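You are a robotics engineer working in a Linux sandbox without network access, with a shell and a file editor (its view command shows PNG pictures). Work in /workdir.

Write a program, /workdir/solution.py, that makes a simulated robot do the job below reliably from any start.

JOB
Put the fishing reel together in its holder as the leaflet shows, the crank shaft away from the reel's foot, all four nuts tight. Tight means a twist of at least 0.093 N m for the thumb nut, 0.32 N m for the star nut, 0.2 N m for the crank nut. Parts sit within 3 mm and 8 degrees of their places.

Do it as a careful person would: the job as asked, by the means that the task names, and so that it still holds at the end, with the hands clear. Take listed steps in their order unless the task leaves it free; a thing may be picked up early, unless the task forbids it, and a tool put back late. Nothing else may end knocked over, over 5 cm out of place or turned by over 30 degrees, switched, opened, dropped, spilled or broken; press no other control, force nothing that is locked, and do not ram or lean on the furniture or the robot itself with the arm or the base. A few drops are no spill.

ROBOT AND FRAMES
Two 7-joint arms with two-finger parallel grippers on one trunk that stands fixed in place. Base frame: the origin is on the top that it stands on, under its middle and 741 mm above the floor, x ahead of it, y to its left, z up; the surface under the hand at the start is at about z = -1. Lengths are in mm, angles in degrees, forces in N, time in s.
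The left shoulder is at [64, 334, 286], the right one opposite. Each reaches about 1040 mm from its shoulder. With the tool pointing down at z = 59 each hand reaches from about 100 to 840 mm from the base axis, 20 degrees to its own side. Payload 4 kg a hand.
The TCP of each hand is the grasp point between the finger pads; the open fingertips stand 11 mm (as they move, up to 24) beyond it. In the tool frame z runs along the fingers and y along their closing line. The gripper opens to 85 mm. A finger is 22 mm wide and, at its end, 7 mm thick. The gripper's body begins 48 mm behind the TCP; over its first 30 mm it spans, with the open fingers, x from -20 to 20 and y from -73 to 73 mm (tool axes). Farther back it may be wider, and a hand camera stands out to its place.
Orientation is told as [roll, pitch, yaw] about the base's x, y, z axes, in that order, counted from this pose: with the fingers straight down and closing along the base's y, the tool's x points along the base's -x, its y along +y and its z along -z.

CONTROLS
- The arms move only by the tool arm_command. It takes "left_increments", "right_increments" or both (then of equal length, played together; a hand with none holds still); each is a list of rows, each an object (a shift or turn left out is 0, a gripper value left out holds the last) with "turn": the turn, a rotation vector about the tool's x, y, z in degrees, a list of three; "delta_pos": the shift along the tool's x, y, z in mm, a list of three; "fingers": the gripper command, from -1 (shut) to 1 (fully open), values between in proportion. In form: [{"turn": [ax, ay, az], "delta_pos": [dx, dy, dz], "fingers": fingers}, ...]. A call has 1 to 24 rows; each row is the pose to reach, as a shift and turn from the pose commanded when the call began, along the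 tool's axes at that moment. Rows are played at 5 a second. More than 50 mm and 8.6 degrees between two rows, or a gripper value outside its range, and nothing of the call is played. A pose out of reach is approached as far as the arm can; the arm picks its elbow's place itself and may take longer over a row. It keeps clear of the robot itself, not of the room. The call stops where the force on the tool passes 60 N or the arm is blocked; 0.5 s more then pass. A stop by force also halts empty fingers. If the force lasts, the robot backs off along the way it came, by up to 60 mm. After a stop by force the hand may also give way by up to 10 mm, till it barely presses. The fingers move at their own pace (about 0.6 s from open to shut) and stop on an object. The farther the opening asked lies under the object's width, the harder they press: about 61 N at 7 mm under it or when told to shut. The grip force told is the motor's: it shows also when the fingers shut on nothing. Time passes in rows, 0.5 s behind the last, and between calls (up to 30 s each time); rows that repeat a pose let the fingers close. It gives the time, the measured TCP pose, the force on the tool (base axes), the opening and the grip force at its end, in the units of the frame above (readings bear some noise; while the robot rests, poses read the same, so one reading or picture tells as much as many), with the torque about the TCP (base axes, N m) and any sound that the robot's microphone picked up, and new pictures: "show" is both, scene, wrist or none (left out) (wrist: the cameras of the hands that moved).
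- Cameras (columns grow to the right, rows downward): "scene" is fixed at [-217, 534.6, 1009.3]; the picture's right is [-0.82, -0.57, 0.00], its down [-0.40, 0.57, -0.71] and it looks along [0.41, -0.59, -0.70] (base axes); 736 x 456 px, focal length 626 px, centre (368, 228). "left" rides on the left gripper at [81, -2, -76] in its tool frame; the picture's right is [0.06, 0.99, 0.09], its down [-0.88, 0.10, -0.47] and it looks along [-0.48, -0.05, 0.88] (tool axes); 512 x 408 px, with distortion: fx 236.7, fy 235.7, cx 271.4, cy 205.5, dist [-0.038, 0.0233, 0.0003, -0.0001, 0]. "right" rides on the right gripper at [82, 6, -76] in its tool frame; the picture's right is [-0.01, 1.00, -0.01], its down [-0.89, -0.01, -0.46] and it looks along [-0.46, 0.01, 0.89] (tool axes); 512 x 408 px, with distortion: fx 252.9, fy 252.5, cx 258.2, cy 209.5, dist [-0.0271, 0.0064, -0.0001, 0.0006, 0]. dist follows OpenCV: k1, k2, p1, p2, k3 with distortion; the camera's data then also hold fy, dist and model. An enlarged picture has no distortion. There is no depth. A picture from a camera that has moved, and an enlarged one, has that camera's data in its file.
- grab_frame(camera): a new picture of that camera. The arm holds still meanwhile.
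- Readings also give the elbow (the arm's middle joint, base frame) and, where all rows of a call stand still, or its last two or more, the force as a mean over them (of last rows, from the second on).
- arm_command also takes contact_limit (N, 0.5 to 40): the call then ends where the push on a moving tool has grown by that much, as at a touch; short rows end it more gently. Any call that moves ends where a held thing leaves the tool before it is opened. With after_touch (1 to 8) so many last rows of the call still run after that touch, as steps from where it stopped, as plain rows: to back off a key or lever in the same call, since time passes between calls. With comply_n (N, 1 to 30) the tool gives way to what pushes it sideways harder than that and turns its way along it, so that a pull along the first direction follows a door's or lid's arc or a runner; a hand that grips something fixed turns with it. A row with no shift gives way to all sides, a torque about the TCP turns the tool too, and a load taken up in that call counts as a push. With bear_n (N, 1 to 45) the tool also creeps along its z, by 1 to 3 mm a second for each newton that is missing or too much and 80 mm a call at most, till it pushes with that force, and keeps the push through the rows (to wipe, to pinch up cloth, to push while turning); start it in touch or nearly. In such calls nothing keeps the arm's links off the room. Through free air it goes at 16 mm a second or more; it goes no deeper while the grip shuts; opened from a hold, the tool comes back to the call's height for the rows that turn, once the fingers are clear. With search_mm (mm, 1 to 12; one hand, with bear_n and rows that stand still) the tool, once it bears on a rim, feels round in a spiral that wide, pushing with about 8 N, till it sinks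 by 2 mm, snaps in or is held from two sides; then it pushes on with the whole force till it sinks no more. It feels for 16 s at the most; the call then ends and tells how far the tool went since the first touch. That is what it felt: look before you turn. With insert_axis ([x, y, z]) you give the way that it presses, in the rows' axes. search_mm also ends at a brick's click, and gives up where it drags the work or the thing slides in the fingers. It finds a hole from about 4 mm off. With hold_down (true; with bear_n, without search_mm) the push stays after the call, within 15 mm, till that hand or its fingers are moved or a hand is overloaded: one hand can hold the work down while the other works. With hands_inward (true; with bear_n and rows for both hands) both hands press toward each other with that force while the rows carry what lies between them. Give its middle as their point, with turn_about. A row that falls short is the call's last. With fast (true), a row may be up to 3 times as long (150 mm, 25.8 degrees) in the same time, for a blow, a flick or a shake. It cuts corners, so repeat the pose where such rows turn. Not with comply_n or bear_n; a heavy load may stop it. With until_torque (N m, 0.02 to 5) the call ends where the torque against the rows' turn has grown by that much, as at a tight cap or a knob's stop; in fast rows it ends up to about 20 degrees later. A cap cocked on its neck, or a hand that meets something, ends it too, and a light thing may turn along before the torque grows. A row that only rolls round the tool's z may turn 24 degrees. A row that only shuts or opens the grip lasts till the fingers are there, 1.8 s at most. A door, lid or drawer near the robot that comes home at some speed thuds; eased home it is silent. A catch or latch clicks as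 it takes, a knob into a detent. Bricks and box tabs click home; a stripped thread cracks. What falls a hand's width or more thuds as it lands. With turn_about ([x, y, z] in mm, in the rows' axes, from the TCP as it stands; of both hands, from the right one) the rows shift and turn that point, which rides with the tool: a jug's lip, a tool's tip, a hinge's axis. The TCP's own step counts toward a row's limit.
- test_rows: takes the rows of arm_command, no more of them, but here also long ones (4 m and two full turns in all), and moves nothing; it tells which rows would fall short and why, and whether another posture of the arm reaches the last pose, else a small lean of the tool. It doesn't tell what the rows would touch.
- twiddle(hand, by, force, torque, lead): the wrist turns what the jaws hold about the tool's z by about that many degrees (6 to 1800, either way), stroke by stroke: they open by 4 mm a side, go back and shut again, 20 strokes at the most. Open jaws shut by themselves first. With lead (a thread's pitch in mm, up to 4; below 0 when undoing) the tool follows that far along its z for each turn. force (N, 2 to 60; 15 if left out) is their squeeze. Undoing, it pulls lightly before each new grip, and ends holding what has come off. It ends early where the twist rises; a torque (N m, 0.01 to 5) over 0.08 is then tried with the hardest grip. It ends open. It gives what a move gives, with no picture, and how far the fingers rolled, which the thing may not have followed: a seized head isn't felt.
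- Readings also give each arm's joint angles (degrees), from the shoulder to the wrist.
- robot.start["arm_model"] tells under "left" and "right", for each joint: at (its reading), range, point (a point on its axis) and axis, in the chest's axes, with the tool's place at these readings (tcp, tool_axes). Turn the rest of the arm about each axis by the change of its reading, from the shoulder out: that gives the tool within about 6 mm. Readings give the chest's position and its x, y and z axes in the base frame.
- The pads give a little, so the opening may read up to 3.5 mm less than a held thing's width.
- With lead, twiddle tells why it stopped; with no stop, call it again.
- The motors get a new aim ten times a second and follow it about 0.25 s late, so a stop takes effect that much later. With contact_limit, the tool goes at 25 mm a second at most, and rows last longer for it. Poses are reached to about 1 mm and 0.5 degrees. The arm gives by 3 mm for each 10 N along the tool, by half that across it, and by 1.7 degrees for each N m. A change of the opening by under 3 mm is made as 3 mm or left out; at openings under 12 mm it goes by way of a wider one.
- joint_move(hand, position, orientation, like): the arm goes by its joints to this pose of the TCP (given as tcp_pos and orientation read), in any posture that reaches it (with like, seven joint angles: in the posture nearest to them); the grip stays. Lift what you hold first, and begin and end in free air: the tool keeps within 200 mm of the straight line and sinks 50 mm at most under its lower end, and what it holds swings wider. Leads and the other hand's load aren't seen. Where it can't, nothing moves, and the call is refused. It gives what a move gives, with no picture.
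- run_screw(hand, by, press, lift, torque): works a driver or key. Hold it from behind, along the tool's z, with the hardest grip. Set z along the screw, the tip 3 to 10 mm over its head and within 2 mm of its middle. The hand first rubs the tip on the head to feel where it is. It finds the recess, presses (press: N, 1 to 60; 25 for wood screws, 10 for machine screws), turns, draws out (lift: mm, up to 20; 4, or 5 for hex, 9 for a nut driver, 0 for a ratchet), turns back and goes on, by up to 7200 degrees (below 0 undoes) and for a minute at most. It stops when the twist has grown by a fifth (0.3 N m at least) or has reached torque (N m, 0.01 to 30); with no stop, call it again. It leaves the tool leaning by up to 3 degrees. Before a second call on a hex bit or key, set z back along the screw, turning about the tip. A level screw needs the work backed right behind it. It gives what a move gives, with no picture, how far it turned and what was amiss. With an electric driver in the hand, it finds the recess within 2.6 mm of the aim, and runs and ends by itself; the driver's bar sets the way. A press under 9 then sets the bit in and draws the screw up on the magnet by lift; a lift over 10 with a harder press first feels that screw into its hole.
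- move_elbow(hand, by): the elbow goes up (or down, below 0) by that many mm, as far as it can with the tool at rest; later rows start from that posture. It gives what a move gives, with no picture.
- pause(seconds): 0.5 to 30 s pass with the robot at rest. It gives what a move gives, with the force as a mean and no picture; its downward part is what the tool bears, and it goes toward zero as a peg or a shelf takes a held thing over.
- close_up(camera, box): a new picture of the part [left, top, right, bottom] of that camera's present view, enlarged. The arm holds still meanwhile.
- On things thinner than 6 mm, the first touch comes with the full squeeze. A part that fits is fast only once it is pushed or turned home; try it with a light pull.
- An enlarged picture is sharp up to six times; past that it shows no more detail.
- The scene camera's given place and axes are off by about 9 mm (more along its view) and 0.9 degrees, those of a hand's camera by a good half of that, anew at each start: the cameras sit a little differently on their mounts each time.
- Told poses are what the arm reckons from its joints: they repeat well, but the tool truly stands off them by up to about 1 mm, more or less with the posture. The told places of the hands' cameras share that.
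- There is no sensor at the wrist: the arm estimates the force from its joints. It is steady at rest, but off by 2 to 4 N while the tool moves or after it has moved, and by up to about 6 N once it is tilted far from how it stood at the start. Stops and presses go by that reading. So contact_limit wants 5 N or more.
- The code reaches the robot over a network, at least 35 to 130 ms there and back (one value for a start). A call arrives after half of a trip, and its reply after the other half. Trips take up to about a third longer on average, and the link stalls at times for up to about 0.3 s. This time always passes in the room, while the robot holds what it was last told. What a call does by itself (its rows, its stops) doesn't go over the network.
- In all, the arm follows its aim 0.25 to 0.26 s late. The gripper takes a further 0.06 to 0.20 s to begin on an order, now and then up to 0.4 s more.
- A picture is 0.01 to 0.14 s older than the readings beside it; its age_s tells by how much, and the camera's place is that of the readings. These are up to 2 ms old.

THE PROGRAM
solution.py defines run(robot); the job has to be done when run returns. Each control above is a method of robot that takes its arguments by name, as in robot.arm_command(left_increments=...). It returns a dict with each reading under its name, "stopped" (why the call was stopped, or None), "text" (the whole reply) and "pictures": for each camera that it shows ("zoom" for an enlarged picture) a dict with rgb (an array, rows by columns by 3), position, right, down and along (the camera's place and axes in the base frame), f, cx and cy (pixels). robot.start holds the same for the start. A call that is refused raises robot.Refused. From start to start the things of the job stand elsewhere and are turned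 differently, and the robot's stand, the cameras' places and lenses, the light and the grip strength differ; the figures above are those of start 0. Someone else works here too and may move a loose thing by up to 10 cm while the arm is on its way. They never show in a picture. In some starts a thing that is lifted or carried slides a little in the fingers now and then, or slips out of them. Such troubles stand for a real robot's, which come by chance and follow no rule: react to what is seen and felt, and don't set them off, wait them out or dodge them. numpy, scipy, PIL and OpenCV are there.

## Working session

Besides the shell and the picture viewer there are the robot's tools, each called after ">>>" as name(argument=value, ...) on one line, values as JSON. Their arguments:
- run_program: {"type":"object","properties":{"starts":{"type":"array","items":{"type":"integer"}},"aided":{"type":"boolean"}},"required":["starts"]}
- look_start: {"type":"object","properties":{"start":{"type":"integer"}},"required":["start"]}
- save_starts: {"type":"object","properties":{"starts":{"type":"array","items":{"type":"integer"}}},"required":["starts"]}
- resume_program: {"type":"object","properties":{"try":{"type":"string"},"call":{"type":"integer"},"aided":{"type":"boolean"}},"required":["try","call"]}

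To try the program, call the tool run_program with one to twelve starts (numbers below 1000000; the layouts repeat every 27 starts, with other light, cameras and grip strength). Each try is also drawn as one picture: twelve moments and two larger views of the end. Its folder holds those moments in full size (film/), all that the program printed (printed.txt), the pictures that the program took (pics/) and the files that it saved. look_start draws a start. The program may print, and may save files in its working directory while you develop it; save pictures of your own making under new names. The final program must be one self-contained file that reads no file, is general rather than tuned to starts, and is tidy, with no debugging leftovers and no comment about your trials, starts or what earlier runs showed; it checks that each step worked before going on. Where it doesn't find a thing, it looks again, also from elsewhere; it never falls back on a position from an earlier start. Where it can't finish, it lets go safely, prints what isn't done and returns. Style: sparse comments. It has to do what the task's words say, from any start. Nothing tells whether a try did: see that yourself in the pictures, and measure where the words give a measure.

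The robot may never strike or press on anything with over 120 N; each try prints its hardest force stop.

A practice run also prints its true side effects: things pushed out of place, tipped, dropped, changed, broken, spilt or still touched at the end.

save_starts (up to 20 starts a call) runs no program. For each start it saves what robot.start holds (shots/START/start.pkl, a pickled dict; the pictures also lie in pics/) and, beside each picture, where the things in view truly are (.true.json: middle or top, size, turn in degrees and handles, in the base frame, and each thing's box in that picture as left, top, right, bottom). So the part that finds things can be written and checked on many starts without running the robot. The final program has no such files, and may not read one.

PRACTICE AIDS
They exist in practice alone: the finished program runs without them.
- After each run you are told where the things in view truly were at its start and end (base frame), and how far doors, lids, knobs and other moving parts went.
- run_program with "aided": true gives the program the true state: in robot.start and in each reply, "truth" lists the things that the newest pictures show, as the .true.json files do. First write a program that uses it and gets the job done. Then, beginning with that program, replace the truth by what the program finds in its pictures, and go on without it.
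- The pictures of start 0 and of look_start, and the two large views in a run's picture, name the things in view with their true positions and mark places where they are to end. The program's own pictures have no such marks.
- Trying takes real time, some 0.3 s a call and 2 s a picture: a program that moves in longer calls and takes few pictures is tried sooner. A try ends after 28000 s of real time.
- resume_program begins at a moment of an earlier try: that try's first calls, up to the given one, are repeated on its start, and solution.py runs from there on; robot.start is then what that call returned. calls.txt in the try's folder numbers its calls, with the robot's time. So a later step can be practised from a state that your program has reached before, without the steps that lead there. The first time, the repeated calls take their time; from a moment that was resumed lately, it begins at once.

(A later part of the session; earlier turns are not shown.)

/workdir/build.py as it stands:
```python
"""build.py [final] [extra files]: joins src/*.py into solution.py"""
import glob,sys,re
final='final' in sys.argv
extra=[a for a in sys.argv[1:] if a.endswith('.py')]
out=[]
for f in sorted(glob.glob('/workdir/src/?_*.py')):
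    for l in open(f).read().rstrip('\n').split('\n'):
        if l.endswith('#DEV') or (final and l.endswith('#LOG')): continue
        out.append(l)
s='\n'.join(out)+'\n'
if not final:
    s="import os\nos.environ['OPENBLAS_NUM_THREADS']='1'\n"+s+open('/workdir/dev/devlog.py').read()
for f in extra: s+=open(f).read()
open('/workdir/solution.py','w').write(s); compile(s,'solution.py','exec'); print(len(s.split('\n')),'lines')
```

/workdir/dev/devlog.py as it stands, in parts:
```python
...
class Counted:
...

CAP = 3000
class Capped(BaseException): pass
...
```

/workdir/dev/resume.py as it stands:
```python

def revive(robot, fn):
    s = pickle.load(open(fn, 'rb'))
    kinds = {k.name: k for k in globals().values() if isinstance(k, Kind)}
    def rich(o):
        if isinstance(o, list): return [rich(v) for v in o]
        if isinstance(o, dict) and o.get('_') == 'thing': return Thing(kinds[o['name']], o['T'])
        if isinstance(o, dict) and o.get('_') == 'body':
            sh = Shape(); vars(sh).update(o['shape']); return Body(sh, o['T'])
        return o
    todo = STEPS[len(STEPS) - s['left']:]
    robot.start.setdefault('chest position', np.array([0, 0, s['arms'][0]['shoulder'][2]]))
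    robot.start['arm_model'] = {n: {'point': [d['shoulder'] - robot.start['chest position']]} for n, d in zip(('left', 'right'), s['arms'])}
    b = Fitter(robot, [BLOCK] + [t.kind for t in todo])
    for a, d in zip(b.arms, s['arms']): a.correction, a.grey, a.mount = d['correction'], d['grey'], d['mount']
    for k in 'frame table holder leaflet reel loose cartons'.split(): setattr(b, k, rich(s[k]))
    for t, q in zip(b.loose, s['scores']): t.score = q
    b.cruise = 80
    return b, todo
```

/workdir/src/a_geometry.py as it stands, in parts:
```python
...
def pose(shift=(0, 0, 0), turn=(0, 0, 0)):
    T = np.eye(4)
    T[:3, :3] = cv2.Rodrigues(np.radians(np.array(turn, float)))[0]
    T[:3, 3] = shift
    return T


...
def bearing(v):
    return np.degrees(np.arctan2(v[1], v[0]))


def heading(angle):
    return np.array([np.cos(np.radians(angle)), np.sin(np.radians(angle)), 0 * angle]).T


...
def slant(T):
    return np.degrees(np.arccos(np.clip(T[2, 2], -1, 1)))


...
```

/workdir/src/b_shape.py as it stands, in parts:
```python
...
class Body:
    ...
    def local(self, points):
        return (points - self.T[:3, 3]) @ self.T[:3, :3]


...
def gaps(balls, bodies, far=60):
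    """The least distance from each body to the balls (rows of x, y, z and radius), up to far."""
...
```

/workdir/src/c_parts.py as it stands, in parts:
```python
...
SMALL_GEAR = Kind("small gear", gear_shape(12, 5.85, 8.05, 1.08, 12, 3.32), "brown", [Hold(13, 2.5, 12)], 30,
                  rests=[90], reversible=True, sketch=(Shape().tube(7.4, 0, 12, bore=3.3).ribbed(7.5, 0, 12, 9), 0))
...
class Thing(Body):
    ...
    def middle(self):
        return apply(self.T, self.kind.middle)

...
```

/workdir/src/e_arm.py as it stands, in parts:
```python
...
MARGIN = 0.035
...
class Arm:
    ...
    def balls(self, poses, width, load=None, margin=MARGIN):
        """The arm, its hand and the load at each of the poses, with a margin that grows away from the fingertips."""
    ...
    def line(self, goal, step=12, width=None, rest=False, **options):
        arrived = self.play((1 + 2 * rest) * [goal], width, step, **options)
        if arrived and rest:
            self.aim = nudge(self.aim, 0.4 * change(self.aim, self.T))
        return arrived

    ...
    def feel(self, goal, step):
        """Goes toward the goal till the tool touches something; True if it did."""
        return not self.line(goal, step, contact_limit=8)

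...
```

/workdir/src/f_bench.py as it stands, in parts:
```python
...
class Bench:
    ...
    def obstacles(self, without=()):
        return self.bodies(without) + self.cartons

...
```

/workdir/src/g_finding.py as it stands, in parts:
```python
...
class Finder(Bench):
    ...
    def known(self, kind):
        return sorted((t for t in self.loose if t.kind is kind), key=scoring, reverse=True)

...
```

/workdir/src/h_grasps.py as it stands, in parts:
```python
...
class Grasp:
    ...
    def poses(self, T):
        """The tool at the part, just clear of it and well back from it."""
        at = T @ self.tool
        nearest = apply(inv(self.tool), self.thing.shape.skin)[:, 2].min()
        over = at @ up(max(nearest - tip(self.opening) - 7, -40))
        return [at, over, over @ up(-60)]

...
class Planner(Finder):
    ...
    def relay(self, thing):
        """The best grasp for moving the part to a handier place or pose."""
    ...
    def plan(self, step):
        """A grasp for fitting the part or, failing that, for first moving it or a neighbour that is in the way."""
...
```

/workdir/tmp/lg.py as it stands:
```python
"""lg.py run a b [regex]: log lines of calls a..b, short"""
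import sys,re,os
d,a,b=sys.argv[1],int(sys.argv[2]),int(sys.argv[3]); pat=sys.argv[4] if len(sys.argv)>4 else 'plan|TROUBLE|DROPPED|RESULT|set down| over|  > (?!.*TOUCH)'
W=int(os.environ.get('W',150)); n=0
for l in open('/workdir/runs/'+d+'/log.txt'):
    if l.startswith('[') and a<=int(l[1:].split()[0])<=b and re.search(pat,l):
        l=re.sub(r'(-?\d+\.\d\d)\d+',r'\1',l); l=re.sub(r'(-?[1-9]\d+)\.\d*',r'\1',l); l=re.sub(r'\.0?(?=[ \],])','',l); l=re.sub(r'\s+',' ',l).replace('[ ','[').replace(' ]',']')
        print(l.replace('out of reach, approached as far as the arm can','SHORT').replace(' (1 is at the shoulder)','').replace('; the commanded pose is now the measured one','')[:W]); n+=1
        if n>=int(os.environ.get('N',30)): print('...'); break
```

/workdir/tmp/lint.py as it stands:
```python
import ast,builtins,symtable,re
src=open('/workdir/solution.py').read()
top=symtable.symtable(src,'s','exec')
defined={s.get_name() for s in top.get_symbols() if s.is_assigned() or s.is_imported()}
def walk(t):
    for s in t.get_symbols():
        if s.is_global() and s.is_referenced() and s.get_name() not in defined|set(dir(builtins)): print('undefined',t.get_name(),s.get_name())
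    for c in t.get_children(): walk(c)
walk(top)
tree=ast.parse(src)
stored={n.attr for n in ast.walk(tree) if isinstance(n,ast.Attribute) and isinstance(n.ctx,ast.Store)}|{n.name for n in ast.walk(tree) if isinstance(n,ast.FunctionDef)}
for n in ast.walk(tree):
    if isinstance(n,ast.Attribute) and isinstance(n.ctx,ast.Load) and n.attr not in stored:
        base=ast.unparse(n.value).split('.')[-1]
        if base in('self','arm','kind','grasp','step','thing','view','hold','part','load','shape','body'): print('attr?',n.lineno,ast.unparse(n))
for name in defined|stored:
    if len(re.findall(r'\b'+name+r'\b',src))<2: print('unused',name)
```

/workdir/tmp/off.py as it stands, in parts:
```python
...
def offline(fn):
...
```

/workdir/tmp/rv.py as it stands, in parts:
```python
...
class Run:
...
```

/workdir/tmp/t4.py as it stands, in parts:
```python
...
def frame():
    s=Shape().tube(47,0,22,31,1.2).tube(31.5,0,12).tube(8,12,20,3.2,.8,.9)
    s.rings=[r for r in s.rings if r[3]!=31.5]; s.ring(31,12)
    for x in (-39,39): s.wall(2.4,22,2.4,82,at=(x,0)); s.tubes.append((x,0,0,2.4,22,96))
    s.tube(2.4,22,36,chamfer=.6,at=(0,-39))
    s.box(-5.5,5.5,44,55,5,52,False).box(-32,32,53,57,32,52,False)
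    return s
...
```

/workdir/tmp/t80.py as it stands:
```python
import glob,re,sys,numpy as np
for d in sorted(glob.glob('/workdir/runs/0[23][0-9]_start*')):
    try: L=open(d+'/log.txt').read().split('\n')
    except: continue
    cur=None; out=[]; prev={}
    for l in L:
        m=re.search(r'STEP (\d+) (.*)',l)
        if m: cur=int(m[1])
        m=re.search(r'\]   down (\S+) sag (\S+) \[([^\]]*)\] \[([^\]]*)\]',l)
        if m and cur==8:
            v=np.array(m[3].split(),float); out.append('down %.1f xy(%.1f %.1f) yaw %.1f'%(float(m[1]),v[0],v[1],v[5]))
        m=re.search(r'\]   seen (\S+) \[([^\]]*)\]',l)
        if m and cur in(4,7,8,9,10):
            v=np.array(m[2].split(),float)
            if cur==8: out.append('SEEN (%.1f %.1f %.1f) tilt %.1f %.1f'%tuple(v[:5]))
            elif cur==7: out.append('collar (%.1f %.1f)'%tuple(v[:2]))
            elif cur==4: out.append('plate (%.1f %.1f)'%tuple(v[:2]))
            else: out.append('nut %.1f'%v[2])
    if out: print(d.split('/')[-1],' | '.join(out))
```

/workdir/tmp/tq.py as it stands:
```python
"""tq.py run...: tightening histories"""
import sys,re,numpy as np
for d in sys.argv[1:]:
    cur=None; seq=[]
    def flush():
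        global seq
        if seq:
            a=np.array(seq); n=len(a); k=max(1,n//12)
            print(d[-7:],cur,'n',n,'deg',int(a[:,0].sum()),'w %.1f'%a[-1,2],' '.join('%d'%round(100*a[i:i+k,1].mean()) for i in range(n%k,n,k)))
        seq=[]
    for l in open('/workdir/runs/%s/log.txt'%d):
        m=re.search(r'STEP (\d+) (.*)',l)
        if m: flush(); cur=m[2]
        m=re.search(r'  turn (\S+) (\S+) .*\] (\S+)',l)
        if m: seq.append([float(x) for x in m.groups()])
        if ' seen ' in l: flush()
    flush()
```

```bash
cd /workdir/tmp && python3 tq.py 033_start166 027_start88 033_start185 027_start62 027_start47 | cut -c1-260; W=150 N=60 python3 lg.py 033_start166 864 1110 "down|seen|started|stroke|TROUBLE|STEP"
```

```text
tart166 thumb nut n 5 deg 26 w 17.2 27 34 27 38 43
tart166 thumb nut n 3 deg 18 w 17.6 47 66 51
tart166 star nut n 22 deg 204 w 41.6 -17 -13 0 3 3 -8 -9 0 -1 15 9 32 57 65 69 72 70 73 73 79 86 86
tart166 crank nut n 18 deg 184 w 20.0 -2 10 -1 7 1 14 1 -8 -6 8 12 44 42 40 37 48 53 60
start88 thumb nut n 21 deg 175 w 18.0 16 7 4 17 9 1 21 22 15 4 4 25 12 15 26 13 31 15 34 33 27
start88 thumb nut n 26 deg 276 w 17.2 -10 -4 8 1 8 6 10 12 12 16 24 27 29
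start88 star nut n 18 deg 199 w 41.6 -6 -4 2 -3 -6 10 1 10 7 3 18 9 50 66 69 84 79 100
start88 crank nut n 15 deg 174 w 19.6 10 1 8 20 3 4 -6 10 15 -3 6 39 53 57 64
tart185 thumb nut n 18 deg 205 w 17.5 -10 2 3 7 7 10 -4 -14 -8 -1 3 0 13 37 26 37 34 35
tart185 thumb nut n 26 deg 250 w 17.2 0 13 6 13 10 16 16 14 23 16 23 33 35
tart185 star nut n 18 deg 201 w 41.5 -7 -5 -7 12 18 14 13 -8 15 24 19 39 44 67 50 75 86 88
tart185 crank nut n 14 deg 172 w 20.0 1 9 8 -5 1 3 -4 10 7 14 8 52 54 57
start62 thumb nut n 17 deg 200 w 17.7 2 5 -8 -10 -1 -9 8 -10 -11 -5 -2 10 12 25 32 28 32
start62 thumb nut n 18 deg 162 w 18.1 -5 -8 -2 5 3 0 -20 16 24 23 27 26 11 17 22 20 36 36
start62 star nut n 18 deg 202 w 41.2 -10 -4 0 3 -1 -1 -3 -16 -1 -14 7 39 53 53 56 72 95 91
start62 crank nut n 17 deg 185 w 19.6 -19 -12 -11 -20 -15 -10 -21 -21 -15 -18 -10 38 41 34 52 52 73
start47 thumb nut n 100 deg 1022 w 18.0 0 12 10 12 11 12 11 12 10 15 14 11
start47 thumb nut n 100 deg 978 w 17.2 10 12 10 8 11 11 14 10 15 13 14 11
start47 thumb nut n 27 deg 180 w 18.0 32 20 8 24 5 26 24 30 4 22 6 2 36
start47 thumb nut n 93 deg 1028 w 18.0 -4 0 5 0 4 -2 12 15 3 15 14 19 11
start47 star nut n 16 deg 191 w 41.5 4 15 29 14 12 13 14 6 -1 4 19 35 43 75 96 82
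start47 crank nut n 100 deg 1096 w 20.0 -6 18 23 20 23 18 20 16 26 19 19 18
start47 crank nut n 100 deg 988 w 19.5 22 25 18 18 19 24 22 27 22 22 19 18
start47 crank nut n 26 deg 148 w 19.5 34 32 42 37 26 42 42 38 24 34 31 36 29
[864 1174] seen 0.63 [-0.37 0.28 2.3 -1.69 0.07 0.01] | true [-0.1 0 0.2] yaw -0 tilt 2 
[864 1174] STEP 9 thumb nut 
[904 1232] down 1.01 sag 0.06 [0.75 0.28 89 -0.16 -0.24 0.2] [0.3 -1.5 0.8] 
[906 1239] started 232 0.1 [0.2 0.1 2.6] [-39 -0.41 88] 
[911 1251] stroke 477 True -0.01 17 [0.3 -2 -2.7] -65 
[916 1265] stroke 717 True -0.08 17 [-1.2 -1 0.6] -63 
[921 1278] stroke 957 True -0.04 17 [2.2 -1.2 -1.8] -56 
[926 1293] stroke 1197 True -0.05 17 [-0.1 -1.8 -1.5] -61 
[931 1308] stroke 1437 True -0.07 17 [2.8 -4.5 1.2] -63 
[936 1320] stroke 1596 False -0.1 17 [1.2 1.4 1.1] -17 
[941 1331] stroke 1797 True -0.15 17 [1.6 -1.1 0.5] -76 
[946 1342] stroke 2000 True 0.06 18 [5.1 -1.6 -0.8] -53 
[960 1359] seen 0.62 [0.71 -0.27 2.47 -0.33 0.08 -0] | true [0.4 -0.4 0.3] yaw 0 tilt 0 
[960 1359] seen 0.62 [0.53 -0.11 0.4 -0.28 0.12 -0] | true [0.2 -0.4 -0.1] yaw 0 tilt 0 
[960 1359] STEP 10 thumb nut 
[999 1418] set down [-0.04 -0.15 0.14 0.06 -0.06 -0.01] [153 -195 -8.77] 0 
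[1039 1473] down 0.23 sag 0.46 [-0.21 -0.31 88 -0.15 0.25 -0.11] [1.7 -0.8 3] 
[1041 1481] started 231 -0.12 [0.4 0.4 2.3] [39 0.04 88] 
[1046 1493] stroke 479 True -0.1 17 [1.6 -4.4 1.9] -53 
[1051 1506] stroke 719 True 0.01 17 [-0.3 -0.4 0.4] -56 
[1056 1518] stroke 959 True -0.08 17 [-3.3 -1.6 1.2] -60 
[1061 1530] stroke 1199 True -0.06 17 [-4.3 -1 0.4] -60 
[1066 1545] stroke 1436 False -0.19 18 [-0.3 -1.4 0.8] -58 
[1071 1559] stroke 1679 True -0.18 18 [-0.6 -0.4 0] -58 
[1076 1569] stroke 1734 False -0.05 17 [0 0.3 2.5] 18 
[1081 1576] stroke 1766 False -0.15 18 [-0.1 -0.8 0.9] 36 
[1086 1583] stroke 1822 False -0.21 17 [1 -2.8 0.8] -0.9 
[1091 1592] stroke 1916 False -0.24 18 [1.2 -3 1.2] -29 
[1096 1599] stroke 2000 True -0.18 17 [-0.1 -1.4 1.5] -10 
[1108 1612] seen 0.58 [1.09 0.03 1.91 -0.15 -0.12 0] | true [0.3 0.1 0.8] yaw 0 tilt 0 
[1108 1612] STEP 11 star nut 
```

```bash
cd /workdir && sed -i 's/^CAP = 3000/CAP = 5000/' dev/devlog.py && python3 build.py && python3 tmp/lint.py | grep -v "undefined top"; cp -r src old/src_036; df -h /workdir | tail -1
```

```text
2323 lines
unused __getattr__
/dev/vda        252G   14G   68G  17% /
```

>>> run_program(starts=[189,190,191,192,193,194,195,196,197,198])

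```text
start 189: the program ran to its end; ended at 1764 s after 1216 calls; force stops 0; side effects: none; picture: runs/036_start189/film.png
truly, at the start (base frame, mm): spacer pillar middle [417.0, -141.0, 19.0], turned -127.0 degrees; spacer pillar middle [163.0, -73.0, 19.0], turned 52.0 degrees; spacer pillar middle [248.0, -303.0, 35.0], turned 94.0 degrees; line spool middle [486.0, -168.0, 34.0], turned 42.0 degrees; bridge plate middle [163.0, 57.0, 31.0], turned 72.0 degrees; small gear middle [390.0, -410.0, 5.0], turned 11.0 degrees; large gear middle [459.0, -372.0, 3.0], turned -25.0 degrees; drag collar middle [426.0, -182.0, 8.0], turned 129.0 degrees; gear cover middle [197.0, -419.0, 12.0], turned -9.0 degrees; double crank middle [183.0, -286.0, 14.0], turned 91.0 degrees; thumb nut middle [258.0, -153.0, 6.0], turned 73.0 degrees; thumb nut middle [311.0, -131.0, 6.0], turned -134.0 degrees; star nut middle [347.0, -467.0, 5.0], turned -44.0 degrees; crank nut middle [421.0, -512.0, 7.0], turned -19.0 degrees; reel frame middle [322.0, -261.0, 63.0], turned -90.0 degrees; leaflet middle [657.0, -278.0, 131.0], turned -90.0 degrees
truly, at the end (base frame, mm): spacer pillar middle [277.0, -259.0, 55.0], turned -174.0 degrees; spacer pillar middle [315.0, -299.0, 55.0], turned 53.0 degrees; spacer pillar middle [318.0, -221.0, 55.0], turned 17.0 degrees; line spool middle [317.0, -260.0, 58.0], turned 115.0 degrees; bridge plate middle [317.0, -261.0, 107.0], turned -92.0 degrees; small gear middle [317.0, -260.0, 87.0], turned 3.0 degrees; large gear middle [293.0, -259.0, 85.0], turned -19.0 degrees; drag collar middle [293.0, -259.0, 99.0], turned 127.0 degrees; gear cover middle [317.0, -260.0, 94.0], turned -92.0 degrees;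 double crank middle [293.0, -260.0, 136.0], turned -92.0 degrees; thumb nut middle [315.0, -299.0, 105.0], turned 140.0 degrees; thumb nut middle [318.0, -221.0, 106.0], turned 1.0 degrees; star nut middle [293.0, -260.0, 114.0], turned 98.0 degrees; crank nut middle [293.0, -260.0, 137.0], turned 113.0 degrees
Trying anew: the right arm was held up on its way.
Letting go: the left arm was held up on its way.
Trying anew: no free way for the left arm.

start 190: the program ran to its end; ended at 1705 s after 1227 calls; force stops 0; side effects: none; picture: runs/036_start190/film.png
truly, at the start (base frame, mm): spacer pillar middle [359.0, 39.0, 17.0], turned 14.0 degrees; spacer pillar middle [507.0, -66.0, 17.0], turned 1.0 degrees; spacer pillar middle [465.0, -66.0, 17.0], turned 77.0 degrees; line spool middle [163.0, -124.0, 30.0], turned 64.0 degrees; bridge plate middle [49.0, -182.0, 29.0], turned 40.0 degrees; small gear middle [233.0, -208.0, 3.0], turned 59.0 degrees; large gear middle [303.0, 94.0, 2.0], turned 142.0 degrees; drag collar middle [493.0, -140.0, 7.0], turned -22.0 degrees; gear cover middle [562.0, -345.0, 11.0], turned -115.0 degrees; double crank middle [411.0, -192.0, 13.0], turned -63.0 degrees; thumb nut middle [142.0, 78.0, 4.0], turned 138.0 degrees; thumb nut middle [374.0, 7.0, 4.0], turned -64.0 degrees; crank nut middle [553.0, -136.0, 6.0], turned -25.0 degrees; leaflet middle [535.0, 164.0, 130.0], turned -43.0 degrees; reel frame middle [299.0, -76.0, 61.0], turned -46.0 degrees; fishing line carton middle [851.0, -178.0, 147.0], turned -127.0 degrees
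truly, at the end (base frame, mm): spacer pillar middle [268.0, -107.0, 53.0], turned 58.0 degrees; spacer pillar middle [268.0, -53.0, 53.0], turned 50.0 degrees; spacer pillar middle [323.0, -108.0, 53.0], turned 46.0 degrees; line spool middle [295.0, -80.0, 56.0], turned 42.0 degrees; bridge plate middle [295.0, -80.0, 105.0], turned -46.0 degrees; drag collar middle [278.0, -97.0, 97.0], turned -7.0 degrees; gear cover middle [295.0, -80.0, 92.0], turned -46.0 degrees; double crank middle [278.0, -97.0, 134.0], turned -45.0 degrees; thumb nut middle [268.0, -52.0, 104.0], turned -169.0 degrees; thumb nut middle [323.0, -108.0, 104.0], turned 64.0 degrees; star nut middle [278.0, -97.0, 113.0], turned -38.0 degrees; crank nut middle [278.0, -97.0, 135.0], turned 95.0 degrees; float carton middle [235.0, 450.0, 82.0], turned -38.0 degrees; leaflet middle [535.0, 164.0, 130.0], turned -43.0 degrees

start 191: the program ran to its end; ended at 1810 s after 1227 calls; force stops 0; side effects: none; picture: runs/036_start191/film.png
truly, at the start (base frame, mm): spacer pillar middle [349.0, 86.0, 11.0], turned 101.0 degrees; spacer pillar middle [139.0, 90.0, 11.0], turned -43.0 degrees; spacer pillar middle [169.0, -145.0, 11.0], turned 149.0 degrees; line spool middle [317.0, 252.0, 26.0], turned 120.0 degrees; bridge plate middle [-54.0, 168.0, 23.0], turned 63.0 degrees; small gear middle [173.0, 321.0, -3.0], turned 48.0 degrees; large gear middle [202.0, 89.0, -4.0], turned 110.0 degrees; drag collar middle [279.0, -237.0, 1.0], turned -3.0 degrees; gear cover middle [421.0, -121.0, 5.0], turned -132.0 degrees; double crank middle [375.0, 141.0, 7.0], turned -67.0 degrees; thumb nut middle [500.0, -29.0, -2.0], turned -7.0 degrees; thumb nut middle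 [475.0, -272.0, -2.0], turned -63.0 degrees; star nut middle [597.0, -181.0, -3.0], turned 96.0 degrees; crank nut middle [102.0, 90.0, 0.0], turned 140.0 degrees; leaflet middle [586.0, 145.0, 124.0], turned -48.0 degrees; float carton middle [267.0, 515.0, 131.0], turned -160.0 degrees
truly, at the end (base frame, mm): spacer pillar middle [260.0, 23.0, 47.0], turned 106.0 degrees; spacer pillar middle [252.0, -32.0, 47.0], turned -7.0 degrees; spacer pillar middle [306.0, -41.0, 47.0], turned 170.0 degrees; line spool middle [284.0, -9.0, 50.0], turned 164.0 degrees; bridge plate middle [283.0, -9.0, 99.0], turned -54.0 degrees; drag collar middle [264.0, -23.0, 91.0], turned -73.0 degrees; gear cover middle [283.0, -9.0, 86.0], turned -54.0 degrees; double crank middle [264.0, -23.0, 128.0], turned -54.0 degrees; thumb nut middle [261.0, 23.0, 98.0], turned 51.0 degrees; thumb nut middle [306.0, -40.0, 98.0], turned -3.0 degrees; star nut middle [264.0, -23.0, 107.0], turned -167.0 degrees; crank nut middle [264.0, -23.0, 129.0], turned -173.0 degrees; float carton middle [267.0, 515.0, 131.0], turned -160.0 degrees
Trying anew: the right arm was held up on its way.

start 192: the program ran to its end; ended at 1950 s after 1407 calls; force stops 0; side effects: none; picture: runs/036_start192/film.png
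truly, at the start (base frame, mm): spacer pillar middle [432.0, 293.0, 16.0], turned -55.0 degrees; spacer pillar middle [570.0, -33.0, 16.0], turned 174.0 degrees; spacer pillar middle [514.0, -125.0, 16.0], turned 147.0 degrees; line spool middle [208.0, 127.0, 31.0], turned -41.0 degrees; bridge plate middle [117.0, -33.0, 28.0], turned 16.0 degrees; small gear middle [479.0, -344.0, 2.0], turned 158.0 degrees; large gear middle [370.0, 285.0, 1.0], turned -70.0 degrees; drag collar middle [454.0, -190.0, 6.0], turned -138.0 degrees; gear cover middle [380.0, -342.0, 10.0], turned -132.0 degrees; double crank middle [527.0, -253.0, 12.0], turned -77.0 degrees; thumb nut middle [496.0, -75.0, 3.0], turned -128.0 degrees; thumb nut middle [551.0, -119.0, 3.0], turned 46.0 degrees; star nut middle [515.0, 68.0, 2.0], turned -5.0 degrees; crank nut middle [285.0, -266.0, 5.0], turned 76.0 degrees; reel frame middle [372.0, -44.0, 60.0], turned -89.0 degrees; spool block middle [437.0, 206.0, 9.0], turned -147.0 degrees
truly, at the end (base frame, mm): spacer pillar middle [328.0, -41.0, 52.0], turned -102.0 degrees; spacer pillar middle [368.0, -4.0, 52.0], turned 173.0 degrees; spacer pillar middle [366.0, -81.0, 52.0], turned 85.0 degrees; line spool middle [367.0, -42.0, 55.0], turned -30.0 degrees; bridge plate middle [367.0, -42.0, 104.0], turned -91.0 degrees; large gear middle [343.0, -41.0, 82.0], turned -131.0 degrees; drag collar middle [343.0, -41.0, 96.0], turned -156.0 degrees; gear cover middle [367.0, -42.0, 91.0], turned -91.0 degrees; double crank middle [343.0, -41.0, 133.0], turned 88.0 degrees; thumb nut middle [368.0, -3.0, 103.0], turned -81.0 degrees; thumb nut middle [366.0, -81.0, 103.0], turned 51.0 degrees; star nut middle [343.0, -41.0, 112.0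], turned 71.0 degrees; crank nut middle [343.0, -42.0, 134.0], turned -178.0 degrees

start 193: the program ran to its end; ended at 1916 s after 1298 calls; force stops 0; side effects: none; picture: runs/036_start193/film.png
truly, at the start (base frame, mm): spacer pillar middle [418.0, -200.0, -3.0], turned -93.0 degrees; spacer pillar middle [184.0, -247.0, 11.0], turned -176.0 degrees; spacer pillar middle [317.0, -305.0, 11.0], turned -21.0 degrees; line spool middle [471.0, -244.0, 26.0], turned 24.0 degrees; bridge plate middle [136.0, 53.0, 23.0], turned 88.0 degrees; small gear middle [226.0, 9.0, -3.0], turned -68.0 degrees; large gear middle [394.0, -395.0, -4.0], turned 75.0 degrees; drag collar middle [384.0, -480.0, 1.0], turned 1.0 degrees; gear cover middle [267.0, -526.0, 5.0], turned -96.0 degrees; double crank middle [444.0, -556.0, 7.0], turned -79.0 degrees; thumb nut middle [233.0, -55.0, -2.0], turned -90.0 degrees; thumb nut middle [145.0, -326.0, -2.0], turned 160.0 degrees; star nut middle [347.0, -363.0, -3.0], turned -31.0 degrees; crank nut middle [355.0, -121.0, 0.0], turned -95.0 degrees; leaflet middle [658.0, -216.0, 124.0], turned -90.0 degrees; spool block middle [410.0, -22.0, 4.0], turned -72.0 degrees
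truly, at the end (base frame, mm): spacer pillar middle [283.0, -192.0, 47.0], turned -157.0 degrees; spacer pillar middle [290.0, -246.0, 47.0], turned 15.0 degrees; line spool middle [314.0, -216.0, 50.0], turned 61.0 degrees; bridge plate middle [314.0, -216.0, 99.0], turned -128.0 degrees; drag collar middle [296.0, -201.0, 92.0], turned -8.0 degrees; gear cover middle [314.0, -216.0, 87.0], turned -128.0 degrees; double crank middle [295.0, -201.0, 129.0], turned 54.0 degrees; thumb nut middle [338.0, -185.0, 98.0], turned 15.0 degrees; thumb nut middle [290.0, -247.0, 98.0], turned 111.0 degrees; star nut middle [295.0, -201.0, 107.0], turned -17.0 degrees; crank nut middle [295.0, -201.0, 130.0], turned -154.0 degrees

start 194: the program ran to its end; ended at 2223 s after 1483 calls; force stops 0; side effects: none; picture: runs/036_start194/film.png
truly, at the start (base frame, mm): spacer pillar middle [496.0, -284.0, 14.0], turned -152.0 degrees; spacer pillar middle [483.0, -14.0, 0.0], turned -137.0 degrees; spacer pillar middle [319.0, -120.0, 14.0], turned 53.0 degrees; line spool middle [426.0, -289.0, 29.0], turned 93.0 degrees; bridge plate middle [196.0, 75.0, 26.0], turned 96.0 degrees; small gear middle [423.0, -168.0, 0.0], turned 8.0 degrees; large gear middle [456.0, 18.0, -2.0], turned -49.0 degrees; drag collar middle [224.0, -36.0, 3.0], turned 4.0 degrees; gear cover middle [167.0, -539.0, 7.0], turned 51.0 degrees; double crank middle [292.0, -388.0, 9.0], turned -18.0 degrees; thumb nut middle [174.0, -223.0, 1.0], turned -34.0 degrees; thumb nut middle [447.0, -399.0, 1.0], turned -94.0 degrees; star nut middle [257.0, -449.0, 0.0], turned -154.0 degrees; crank nut middle [359.0, -444.0, 2.0], turned -128.0 degrees; fishing line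 carton middle [639.0, -693.0, 144.0], turned 164.0 degrees; reel frame middle [289.0, -246.0, 58.0], turned -87.0 degrees
truly, at the end (base frame, mm): spacer pillar middle [284.0, -284.0, 50.0], turned -106.0 degrees; spacer pillar middle [245.0, -245.0, 50.0], turned 22.0 degrees; spacer pillar middle [283.0, -206.0, 50.0], turned 38.0 degrees; line spool middle [284.0, -245.0, 53.0], turned -177.0 degrees; bridge plate middle [284.0, -245.0, 102.0], turned -89.0 degrees; small gear middle [284.0, -244.0, 82.0], turned 37.0 degrees; large gear middle [260.0, -245.0, 80.0], turned -29.0 degrees; gear cover middle [284.0, -245.0, 89.0], turned -89.0 degrees; double crank middle [260.0, -246.0, 131.0], turned -86.0 degrees; thumb nut middle [284.0, -284.0, 100.0], turned 85.0 degrees; thumb nut middle [284.0, -206.0, 101.0], turned 30.0 degrees; star nut middle [260.0, -246.0, 110.0], turned -172.0 degrees; crank nut middle [260.0, -246.0, 132.0], turned -91.0 degrees
Trying anew: the large gear has moved.

start 195: the program ran to its end; ended at 1654 s after 1158 calls; force stops 0; side effects: none; picture: runs/036_start195/film.png
truly, at the start (base frame, mm): spacer pillar middle [211.0, -49.0, 16.0], turned 142.0 degrees; spacer pillar middle [181.0, -224.0, 16.0], turned 132.0 degrees; spacer pillar middle [482.0, 120.0, 16.0], turned -33.0 degrees; line spool middle [486.0, -358.0, 31.0], turned 178.0 degrees; bridge plate middle [311.0, 122.0, 28.0], turned -144.0 degrees; small gear middle [342.0, -540.0, 2.0], turned -84.0 degrees; large gear middle [430.0, -563.0, 0.0], turned 96.0 degrees; drag collar middle [263.0, -13.0, 5.0], turned 169.0 degrees; gear cover middle [179.0, -558.0, 9.0], turned -16.0 degrees; double crank middle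 [198.0, -359.0, 11.0], turned -101.0 degrees; thumb nut middle [342.0, -112.0, 3.0], turned 69.0 degrees; thumb nut middle [360.0, -371.0, 3.0], turned -51.0 degrees; star nut middle [410.0, -361.0, 2.0], turned 51.0 degrees; crank nut middle [520.0, -221.0, 4.0], turned 74.0 degrees; spool block middle [376.0, 8.0, 9.0], turned -123.0 degrees; reel frame middle [356.0, -214.0, 60.0], turned -91.0 degrees
truly, at the end (base frame, mm): spacer pillar middle [312.0, -210.0, 52.0], turned 123.0 degrees; spacer pillar middle [348.0, -252.0, 52.0], turned -67.0 degrees; line spool middle [351.0, -213.0, 55.0], turned -96.0 degrees; bridge plate middle [350.0, -213.0, 104.0], turned -94.0 degrees; drag collar middle [327.0, -211.0, 96.0], turned -135.0 degrees; gear cover middle [351.0, -212.0, 91.0], turned -94.0 degrees; double crank middle [327.0, -212.0, 133.0], turned -95.0 degrees; thumb nut middle [348.0, -252.0, 102.0], turned -57.0 degrees; thumb nut middle [353.0, -174.0, 103.0], turned -79.0 degrees; star nut middle [327.0, -211.0, 112.0], turned 170.0 degrees; crank nut middle [327.0, -211.0, 134.0], turned 167.0 degrees

start 196: the program ran to its end; ended at 909 s after 667 calls; force stops 0; side effects: none; picture: runs/036_start196/film.png
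truly, at the start (base frame, mm): spacer pillar middle [378.0, -235.0, 11.0], turned 15.0 degrees; spacer pillar middle [358.0, -369.0, 11.0], turned -135.0 degrees; spacer pillar middle [79.0, -251.0, 11.0], turned -161.0 degrees; line spool middle [125.0, -192.0, 26.0], turned 63.0 degrees; bridge plate middle [149.0, -30.0, 23.0], turned 27.0 degrees; small gear middle [147.0, -321.0, -3.0], turned -114.0 degrees; large gear middle [264.0, 21.0, -5.0], turned -162.0 degrees; drag collar middle [259.0, -441.0, 0.0], turned 20.0 degrees; gear cover middle [198.0, -515.0, 4.0], turned -50.0 degrees; double crank middle [433.0, -513.0, 6.0], turned -39.0 degrees; thumb nut middle [247.0, -396.0, -2.0], turned -148.0 degrees; thumb nut middle [198.0, -413.0, -2.0], turned -76.0 degrees; star nut middle [429.0, -256.0, -3.0], turned 165.0 degrees; crank nut middle [137.0, -426.0, -1.0], turned 133.0 degrees; spool block middle [364.0, -85.0, 4.0], turned -137.0 degrees; fishing line carton middle [526.0, -764.0, 141.0], turned 180.0 degrees
truly, at the end (base frame, mm): spacer pillar middle [242.0, -224.0, 47.0], turned -19.0 degrees; spacer pillar middle [237.0, -301.0, 47.0], turned 130.0 degrees; spacer pillar middle [201.0, -259.0, 47.0], turned -75.0 degrees; line spool middle [239.0, -263.0, 50.0], turned -47.0 degrees; bridge plate middle [239.0, -263.0, 99.0], turned -95.0 degrees; small gear middle [147.0, -321.0, -3.0], turned -114.0 degrees; large gear middle [264.0, 21.0, -5.0], turned -162.0 degrees; drag collar middle [259.0, -441.0, 0.0], turned 20.0 degrees; gear cover middle [198.0, -515.0, 4.0], turned -50.0 degrees; double crank middle [433.0, -513.0, 6.0], turned -39.0 degrees; thumb nut middle [247.0, -396.0, -2.0], turned -148.0 degrees; thumb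 nut middle [198.0, -413.0, -2.0], turned -76.0 degrees; star nut middle [429.0, -256.0, -3.0], turned 165.0 degrees; crank nut middle [137.0, -426.0, -1.0], turned 133.0 degrees
Trying anew: the small gear cannot be gripped where it is.
Trying anew: the small gear cannot be gripped where it is.
Trying anew: the small gear cannot be gripped where it is.
Trying anew: the small gear cannot be gripped where it is.
Trying anew: the small gear cannot be gripped where it is.
Trying anew: the small gear cannot be gripped where it is.
Trying anew: the small gear cannot be gripped where it is.
Stopped: the small gear cannot be gripped where it is. Not fitted: small gear, large gear, drag collar, gear cover, thumb nut, thumb nut, star nut, crank, crank nut.

start 197: the program ran to its end; ended at 1648 s after 1117 calls; force stops 0; side effects: none; picture: runs/036_start197/film.png
truly, at the start (base frame, mm): spacer pillar middle [598.0, 98.0, 14.0], turned -134.0 degrees; spacer pillar middle [451.0, 42.0, 14.0], turned 176.0 degrees; spacer pillar middle [707.0, 407.0, 14.0], turned -19.0 degrees; line spool middle [568.0, 180.0, 29.0], turned 73.0 degrees; bridge plate middle [579.0, 456.0, 26.0], turned -46.0 degrees; small gear middle [540.0, 315.0, 0.0], turned -133.0 degrees; large gear middle [379.0, 350.0, -1.0], turned 25.0 degrees; drag collar middle [276.0, 95.0, 4.0], turned -94.0 degrees; gear cover middle [282.0, -36.0, 8.0], turned 17.0 degrees; double crank middle [429.0, -127.0, 10.0], turned 150.0 degrees; thumb nut middle [464.0, -42.0, 1.0], turned -122.0 degrees; thumb nut middle [268.0, 248.0, 1.0], turned 53.0 degrees; star nut middle [433.0, -3.0, 0.0], turned -162.0 degrees; crank nut middle [324.0, 71.0, 3.0], turned -112.0 degrees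; reel frame middle [434.0, 188.0, 58.0], turned -129.0 degrees; spool block middle [653.0, 292.0, 7.0], turned -108.0 degrees
truly, at the end (base frame, mm): spacer pillar middle [457.0, 222.0, 50.0], turned -70.0 degrees; spacer pillar middle [402.0, 218.0, 50.0], turned -105.0 degrees; spacer pillar middle [406.0, 163.0, 50.0], turned -60.0 degrees; line spool middle [431.0, 192.0, 53.0], turned 135.0 degrees; bridge plate middle [431.0, 192.0, 102.0], turned -131.0 degrees; small gear middle [431.0, 193.0, 82.0], turned 174.0 degrees; large gear middle [414.0, 208.0, 81.0], turned -107.0 degrees; drag collar middle [414.0, 208.0, 95.0], turned -77.0 degrees; gear cover middle [431.0, 192.0, 90.0], turned -132.0 degrees; double crank middle [413.0, 209.0, 132.0], turned 48.0 degrees; thumb nut middle [457.0, 222.0, 101.0], turned -7.0 degrees; thumb nut middle [405.0, 163.0, 101.0], turned 40.0 degrees; star nut middle [413.0, 208.0, 110.0], turned -54.0 degrees; crank nut middle [413.0, 208.0, 133.0], turned 25.0 degrees; fishing line carton middle [396.0, -382.0, 34.0], turned -122.0 degrees

start 198: the program ran to its end; ended at 1778 s after 1249 calls; force stops 0; side effects: none; picture: runs/036_start198/film.png
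truly, at the start (base frame, mm): spacer pillar middle [443.0, -89.0, 12.0], turned -162.0 degrees; spacer pillar middle [482.0, 56.0, 12.0], turned -97.0 degrees; spacer pillar middle [489.0, 239.0, 12.0], turned 121.0 degrees; line spool middle [450.0, -203.0, 27.0], turned 140.0 degrees; bridge plate middle [381.0, 344.0, 24.0], turned -16.0 degrees; small gear middle [219.0, 198.0, -2.0], turned 77.0 degrees; large gear middle [120.0, -236.0, -3.0], turned -59.0 degrees; drag collar middle [194.0, -106.0, 2.0], turned -24.0 degrees; gear cover middle [391.0, -369.0, 6.0], turned -75.0 degrees; double crank middle [257.0, -171.0, 8.0], turned 47.0 degrees; thumb nut middle [525.0, 54.0, -1.0], turned 83.0 degrees; thumb nut middle [261.0, 92.0, -1.0], turned 82.0 degrees; star nut middle [459.0, 9.0, -2.0], turned 88.0 degrees; crank nut middle [343.0, 96.0, 1.0], turned -64.0 degrees; leaflet middle [661.0, 64.0, 125.0], turned -80.0 degrees; spool block middle [417.0, 162.0, 5.0], turned -86.0 degrees
truly, at the end (base frame, mm): spacer pillar middle [313.0, -43.0, 48.0], turned 140.0 degrees; spacer pillar middle [353.0, -81.0, 48.0], turned -125.0 degrees; spacer pillar middle [350.0, -4.0, 48.0], turned 94.0 degrees; line spool middle [352.0, -42.0, 51.0], turned -143.0 degrees; bridge plate middle [352.0, -43.0, 100.0], turned -88.0 degrees; drag collar middle [328.0, -44.0, 92.0], turned 51.0 degrees; gear cover middle [352.0, -42.0, 87.0], turned -88.0 degrees; double crank middle [329.0, -44.0, 129.0], turned 95.0 degrees; thumb nut middle [353.0, -81.0, 99.0], turned -22.0 degrees; thumb nut middle [350.0, -3.0, 99.0], turned 147.0 degrees; star nut middle [328.0, -44.0, 108.0], turned -176.0 degrees; crank nut middle [328.0, -44.0, 130.0], turned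 31.0 degrees
Trying anew: the large gear did not come up.
Trying anew: the left arm was held up on its way.
Trying anew: the right arm was held up on its way.
```

```bash
cd /workdir/tmp; for s in 189 191 194 196 198; do python3 st.py 036_start$s | cut -c1-330; done; W=190 N=30 python3 lg.py 036_start189 0 3000 "TROUBLE|tight route|  > (?!.*TOUCH)(?!.*torque)"; grep -h "TAP" ../runs/036_*/log.txt | wc -l; python3 t80.py | grep 036_ | cut -c1-170
```

```text
036_start189 5 small gear@403 109s: R0 slip !on_its_way^ study(.55>.57 0x) R0
8 gear cover@574 157s: L0>0 !the_left_arm slip !on_its_way^ study(.66>.64 0x) L0
036_start191 3 spool@360 148s: R0 slip !on_its_way^ study(.6>.53 21x) R22
4 bridge plate@465 135s: R0>0 L0 retry21.41
036_start194 0 pillar@228 88s: study(.61>.68 89x) L0
6 large gear@610 150s: L0 !gear_has_moved^ study(.65>.56 0x) L0>0 L0
9 thumb nut@843 186s: R0 retry5.36
036_start196 4 bridge plate@511 60s: L0 retry21.91
5 small gear@558 249s: !where_it_is study(.6>.65 0x) !where_it_is study(.65>.45 0x) !where_it_is study(.45>.41 0x) !where_it_is study(.41>.38 0x) !where_it_is study(.38>.6 0x) !where_it_is study(.6>.39 0x) !where_it_is study(.39>.59 0x) !where_it_is
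036_start198 6 large gear@446 305s: L0>0 slip !not_come_up^ study(.66>.58 0x) L0>0 slip !on_its_way^ study(.65>.6 0x) L0
8 gear cover@674 114s: R0 slip !on_its_way^ study(.65>.61 0x) R0
[420 505] > stopped (right hand): the held thing left the tool 
[421 506] TROUBLE the right arm was held up on its way 
[597 733] tight route left 1 [-78 706 66 -4.33 -10 0 -20] [-73 492 69 -11 3.45 0 -106] 
[597 733] TROUBLE no free way for the left arm 
[605 751] > heard: thud | stopped (left hand): the held thing left the tool 
[605 751] TROUBLE in recovery the left arm was held up on its way 
17
036_start189 plate (0.2 0.8) | collar (0.4 0.4) | down 0.1 xy(-0.5 -0.2) yaw -0.1 | SEEN (-0.2 0.5 0.6) tilt -0.2 -0.1 | nut 0.8 | nut 0.8
036_start190 plate (0.7 -0.0) | collar (0.0 0.7) | down 1.0 xy(-0.5 0.2) yaw 0.1 | SEEN (-0.4 0.4 1.2) tilt 0.1 0.1 | nut 1.5 | nut 0.9
036_start191 plate (0.7 0.2) | collar (-0.6 0.4) | down 0.3 xy(0.3 0.1) yaw -0.0 | SEEN (0.6 -0.3 0.2) tilt 0.0 0.0 | nut 1.3 | nut 0.7
036_start192 plate (-0.1 0.4) | collar (-0.2 0.5) | down 2.4 xy(0.1 0.6) yaw 0.1 | SEEN (-0.4 0.4 3.0) tilt -1.4 0.1 | SEEN (-0.3 0.0 2.6) tilt -1.5 -0.1 | SEEN (-0.4 0.1
036_start193 plate (-0.1 -0.4) | collar (-0.1 0.5) | down 0.3 xy(-0.8 -0.1) yaw 0.3 | SEEN (-0.4 -0.1 0.4) tilt 0.2 0.0 | nut 0.5 | nut 0.5
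036_start194 plate (-0.7 -0.1) | collar (0.1 -0.2) | down 2.3 xy(-0.7 0.5) yaw 0.1 | SEEN (-0.2 0.1 2.6) tilt -1.5 -0.1 | SEEN (-0.6 -0.2 2.0) tilt -1.4 -0.1 | nut 1.3 | 
036_start195 plate (-0.0 0.1) | collar (0.4 0.4) | down 0.6 xy(-0.1 0.2) yaw 0.1 | SEEN (-0.5 0.1 0.4) tilt -0.2 -0.1 | nut 0.8 | nut 0.5
036_start196 plate (0.2 0.2)
036_start197 plate (-0.0 -0.1) | collar (0.1 0.2) | down 0.4 xy(-0.4 0.5) yaw 0.1 | SEEN (-0.4 0.0 0.4) tilt 0.0 0.0 | nut 0.8 | nut 0.3
036_start198 plate (-0.1 0.4) | collar (-0.2 0.1) | down 0.4 xy(-0.2 0.4) yaw 0.0 | SEEN (-0.5 0.5 0.5) tilt 0.1 0.0 | nut 0.7 | nut 0.8
```

```bash
cd /workdir/tmp && cat > t86.py <<'E'
from rv import *
builtins.log=lambda *a:None
for run in ('036_start196','033_start169','027_start88'):
    R=Run(run)
    b=[b for b in map(offline,R.states) if b.todo[0].kind is SMALL_GEAR][0]
    t=b.known(SMALL_GEAR)[0]; a=b.arms[1]
    print(run,t.middle,b.table,a.shoulder,norm((t.middle-a.shoulder)[:2]),b.holder.local(t.middle),slant(t.T))
    try: g=b.plan(b.todo[0]); print(g.thing.kind.name,g.arm.name,g.spin,g.tilt,g.aside,g.opening,g.cost,b.margin,bearing(-g.poses(t.T)[0][:,0]))
    except Trouble as e: print(e)
E
python3 t86.py; grep -h "plan.*small gear" ../runs/033_start169/log.txt ../runs/027_start88/log.txt | cut -c1-200
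```

```text
036_start196 [ 145.88 -322.01   -3.65] -9.659371399512285 [  60.  -329.9  285.7] 86.2378737106031 [ 67.97 -88.54  -9.97] 0.005644461653230641
the small gear cannot be gripped where it is
033_start169 [ 147.42 -320.81   -3.84] -9.854556542726314 [  60.  -330.1  285.9] 87.91693702910733 [ 67.33 -85.54  -9.97] 0.01767984834265861
small gear left 189.84916964113827 -18.857481068051207 2.0624437270886777 27 49.117586677162514 0.035 175.1738098360015
027_start88 [ 158.24 -331.48   12.52] -9.32639714615507 [  59.9 -330.1  285.7] 98.35073893643191 [ 77.62 -75.23   5.87] 0.02029486253552504
small gear left 221.71392393781636 -10.34208816848351 -1.1618708015452839 27 21.8193301372553 0.035 -152.50952131416528
[658 898]  plan left small gear [ 147.42 -320.81   -3.84] slant 0.02 spin 189.85 tilt -18.86 later 0 open 27 cost 44.12 relay
[1386 1513]  plan left small gear [ 139.99 -225.7    -3.4 ] slant 90.06 spin -92.16 tilt 91.9 later -90.06 open 27 cost 27.15 relay
[1505 1653]  plan left small gear [ 138.28 -104.33   -3.29] slant 89.99 spin 77.68 tilt -33.99 later 0 open 27 cost 11.21 relay
[1544 1725]  plan left small gear [179.25 -81.45  -3.85] slant 0.0 spin 345 tilt 0 later 0 open 27 cost 0.54 
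[506 667]  plan left small gear [ 158.24 -331.48   12.52] slant 0.02 spin 221.71 tilt -10.34 later 0 open 27 cost 16.05 relay
[574 781]  plan left small gear [ 148.11 -320.44   -4.18] slant 0.1 spin 188.97 tilt -19.39 later 0 open 27 cost 35.62 relay
[625 881]  plan left small gear [ 258.26 -100.77   -3.33] slant 0.0 spin 315 tilt 0 later 0 open 27 cost 0.28 
```

```bash
cd /workdir/tmp && cat > t86.py <<'E'
from rv import *
builtins.log=lambda *a:None
R=Run('036_start196')
for f in R.states[:6]:
    b=offline(f)
    t=b.known(SMALL_GEAR)[0]
    for b.margin in (MARGIN,MARGIN/4):
        gs=b.relay(t)
        if gs:
            g=gs[0]; ob=b.obstacles([t]); cl=gaps(g.arm.balls(g.poses(t.T),g.opening,margin=b.margin),ob)
            print(b.todo[0].kind.name,t.middle,g.arm.name,np.round([g.spin,g.tilt,g.aside,g.opening,g.cost,b.margin,max(map(g.arm.strain,g.poses(t.T)))],2),[(getattr(getattr(o,'kind',0),'name','body'),round(c,1)) for o,c in zip(ob,cl.tolist()) if c<8])
            break
    else: print(b.todo[0].kind.name,t.middle,'none')
for t in b.loose: print(t.kind.name,t.middle.round(),end='; ')
E
python3 t86.py; W=190 N=30 python3 lg.py 036_start192 0 3000 "TAP|STEP [89]"; W=190 N=30 python3 lg.py 036_start194 0 3000 "TAP|STEP [89]"; python3 tq.py 036_start192 036_start194 | grep thumb | cut -c1-100; grep -c TAP ../runs/036_*/log.txt | tr '\n' ' '
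```

```text
pillar [ 145.88 -322.01   -3.65] left [188.86 -21.72   0.12  27.    25.9    0.01   0.91] [('holder', 1.5), ('reel frame', 7.7)]
pillar [ 145.88 -322.01   -3.65] left [186.58 -22.62   0.74  27.    30.63   0.04   0.94] [('body', 6.5), ('holder', 0.8)]
pillar [ 145.88 -322.01   -3.65] left [186.73 -23.35   0.83  27.    28.8    0.01   0.94] [('holder', 1.1)]
spool [ 145.88 -322.01   -3.65] left [189.54 -22.67   0.48  27.    31.81   0.01   0.91] [('holder', 1.3), ('pillar', 5.9), ('pillar', 5.5)]
bridge plate [ 145.88 -322.01   -3.65] left [187.1  -22.7    0.65  27.    36.99   0.04   0.93] [('body', 6.8), ('holder', 0.8), ('pillar', 5.6), ('pillar', 3.0)]
small gear [ 145.88 -322.01   -3.65] none
block [364. -86.   6.]; gear cover [ 200. -516.    4.]; star nut [ 430. -256.   -3.]; large gear [264.  20.  -5.]; drag collar [ 261. -442.    0.]; thumb nut [ 248. -397.   -3.]; thumb nut [ 200. -414.   -3.]; crank [ 432. -512.    5.]; crank nut [ 135. -428.   -1.]; small gear [ 146. -322.   -4.]; [530 681] STEP 8 gear cover 
[596 776] TAP 2.64 
[599 779] TAP 2.64 
[602 783] TAP 2.74 
[605 787] TAP 2.85 
[886 1073] STEP 9 thumb nut 
[751 1002] STEP 8 gear cover 
[820 1108] TAP 1.93 
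[823 1111] TAP 2.13 
[826 1115] TAP 1.93 
[829 1119] TAP 2.04 
[843 1135] STEP 9 thumb nut 
tart192 thumb nut n 34 deg 316 w 18.0 0 2 2 1 5 14 18 32 28 32 31 21 10 24 10 14 20
tart192 thumb nut n 30 deg 329 w 17.6 -12 2 -8 -1 0 -4 0 5 26 12 30 24 18 9 6
tart194 thumb nut n 21 deg 207 w 17.6 -1 4 7 5 -15 -4 10 3 9 -1 18 20 17 26 21 32 29 26 32 46 42
tart194 thumb nut n 32 deg 288 w 17.2 -2 -11 0 10 -10 -2 9 20 20 22 30 26 18 36 30 40
../runs/036_start189/log.txt:3 ../runs/036_start190/log.txt:6 ../runs/036_start191/log.txt:0 ../runs/036_start192/log.txt:4 ../runs/036_start193/log.txt:0 ../runs/036_start194/log.txt:4 ../runs/036_start195/log.txt:0 ../runs/036_start196/log.txt:0 ../runs/036_start197/log.txt:0 ../runs/036_start198/log.txt:0 
```

```bash
cd /workdir && cat > dev/x7.py <<'E'

def run(robot):
    robot = Counted(robot)
    b, todo = revive(robot, '/workdir/runs/036_start192/state_530.pkl')
    arm = min(b.arms, key=lambda a: a.width)
    step = todo[0]
    base = arm.aim
    def at(): return ((inv(b.frame) @ arm.T) - inv(b.frame) @ base)[:3, 3].round(2)
    for r in (0.6, 1.2, 2):
        for a in (0, 180, 90, 270, 45, 225, 135, 315):
            s = b.frame[:3, :3] @ (r * heading(a))
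            arm.line(pose(s + 4 * Z) @ base, 3, rest=True); p = at()
            arm.feel(pose(s - 8 * Z) @ base, 1)
            print(r, a, p, at(), arm.force)
E
python3 build.py dev/resume.py dev/x7.py
```

```text
2356 lines
```

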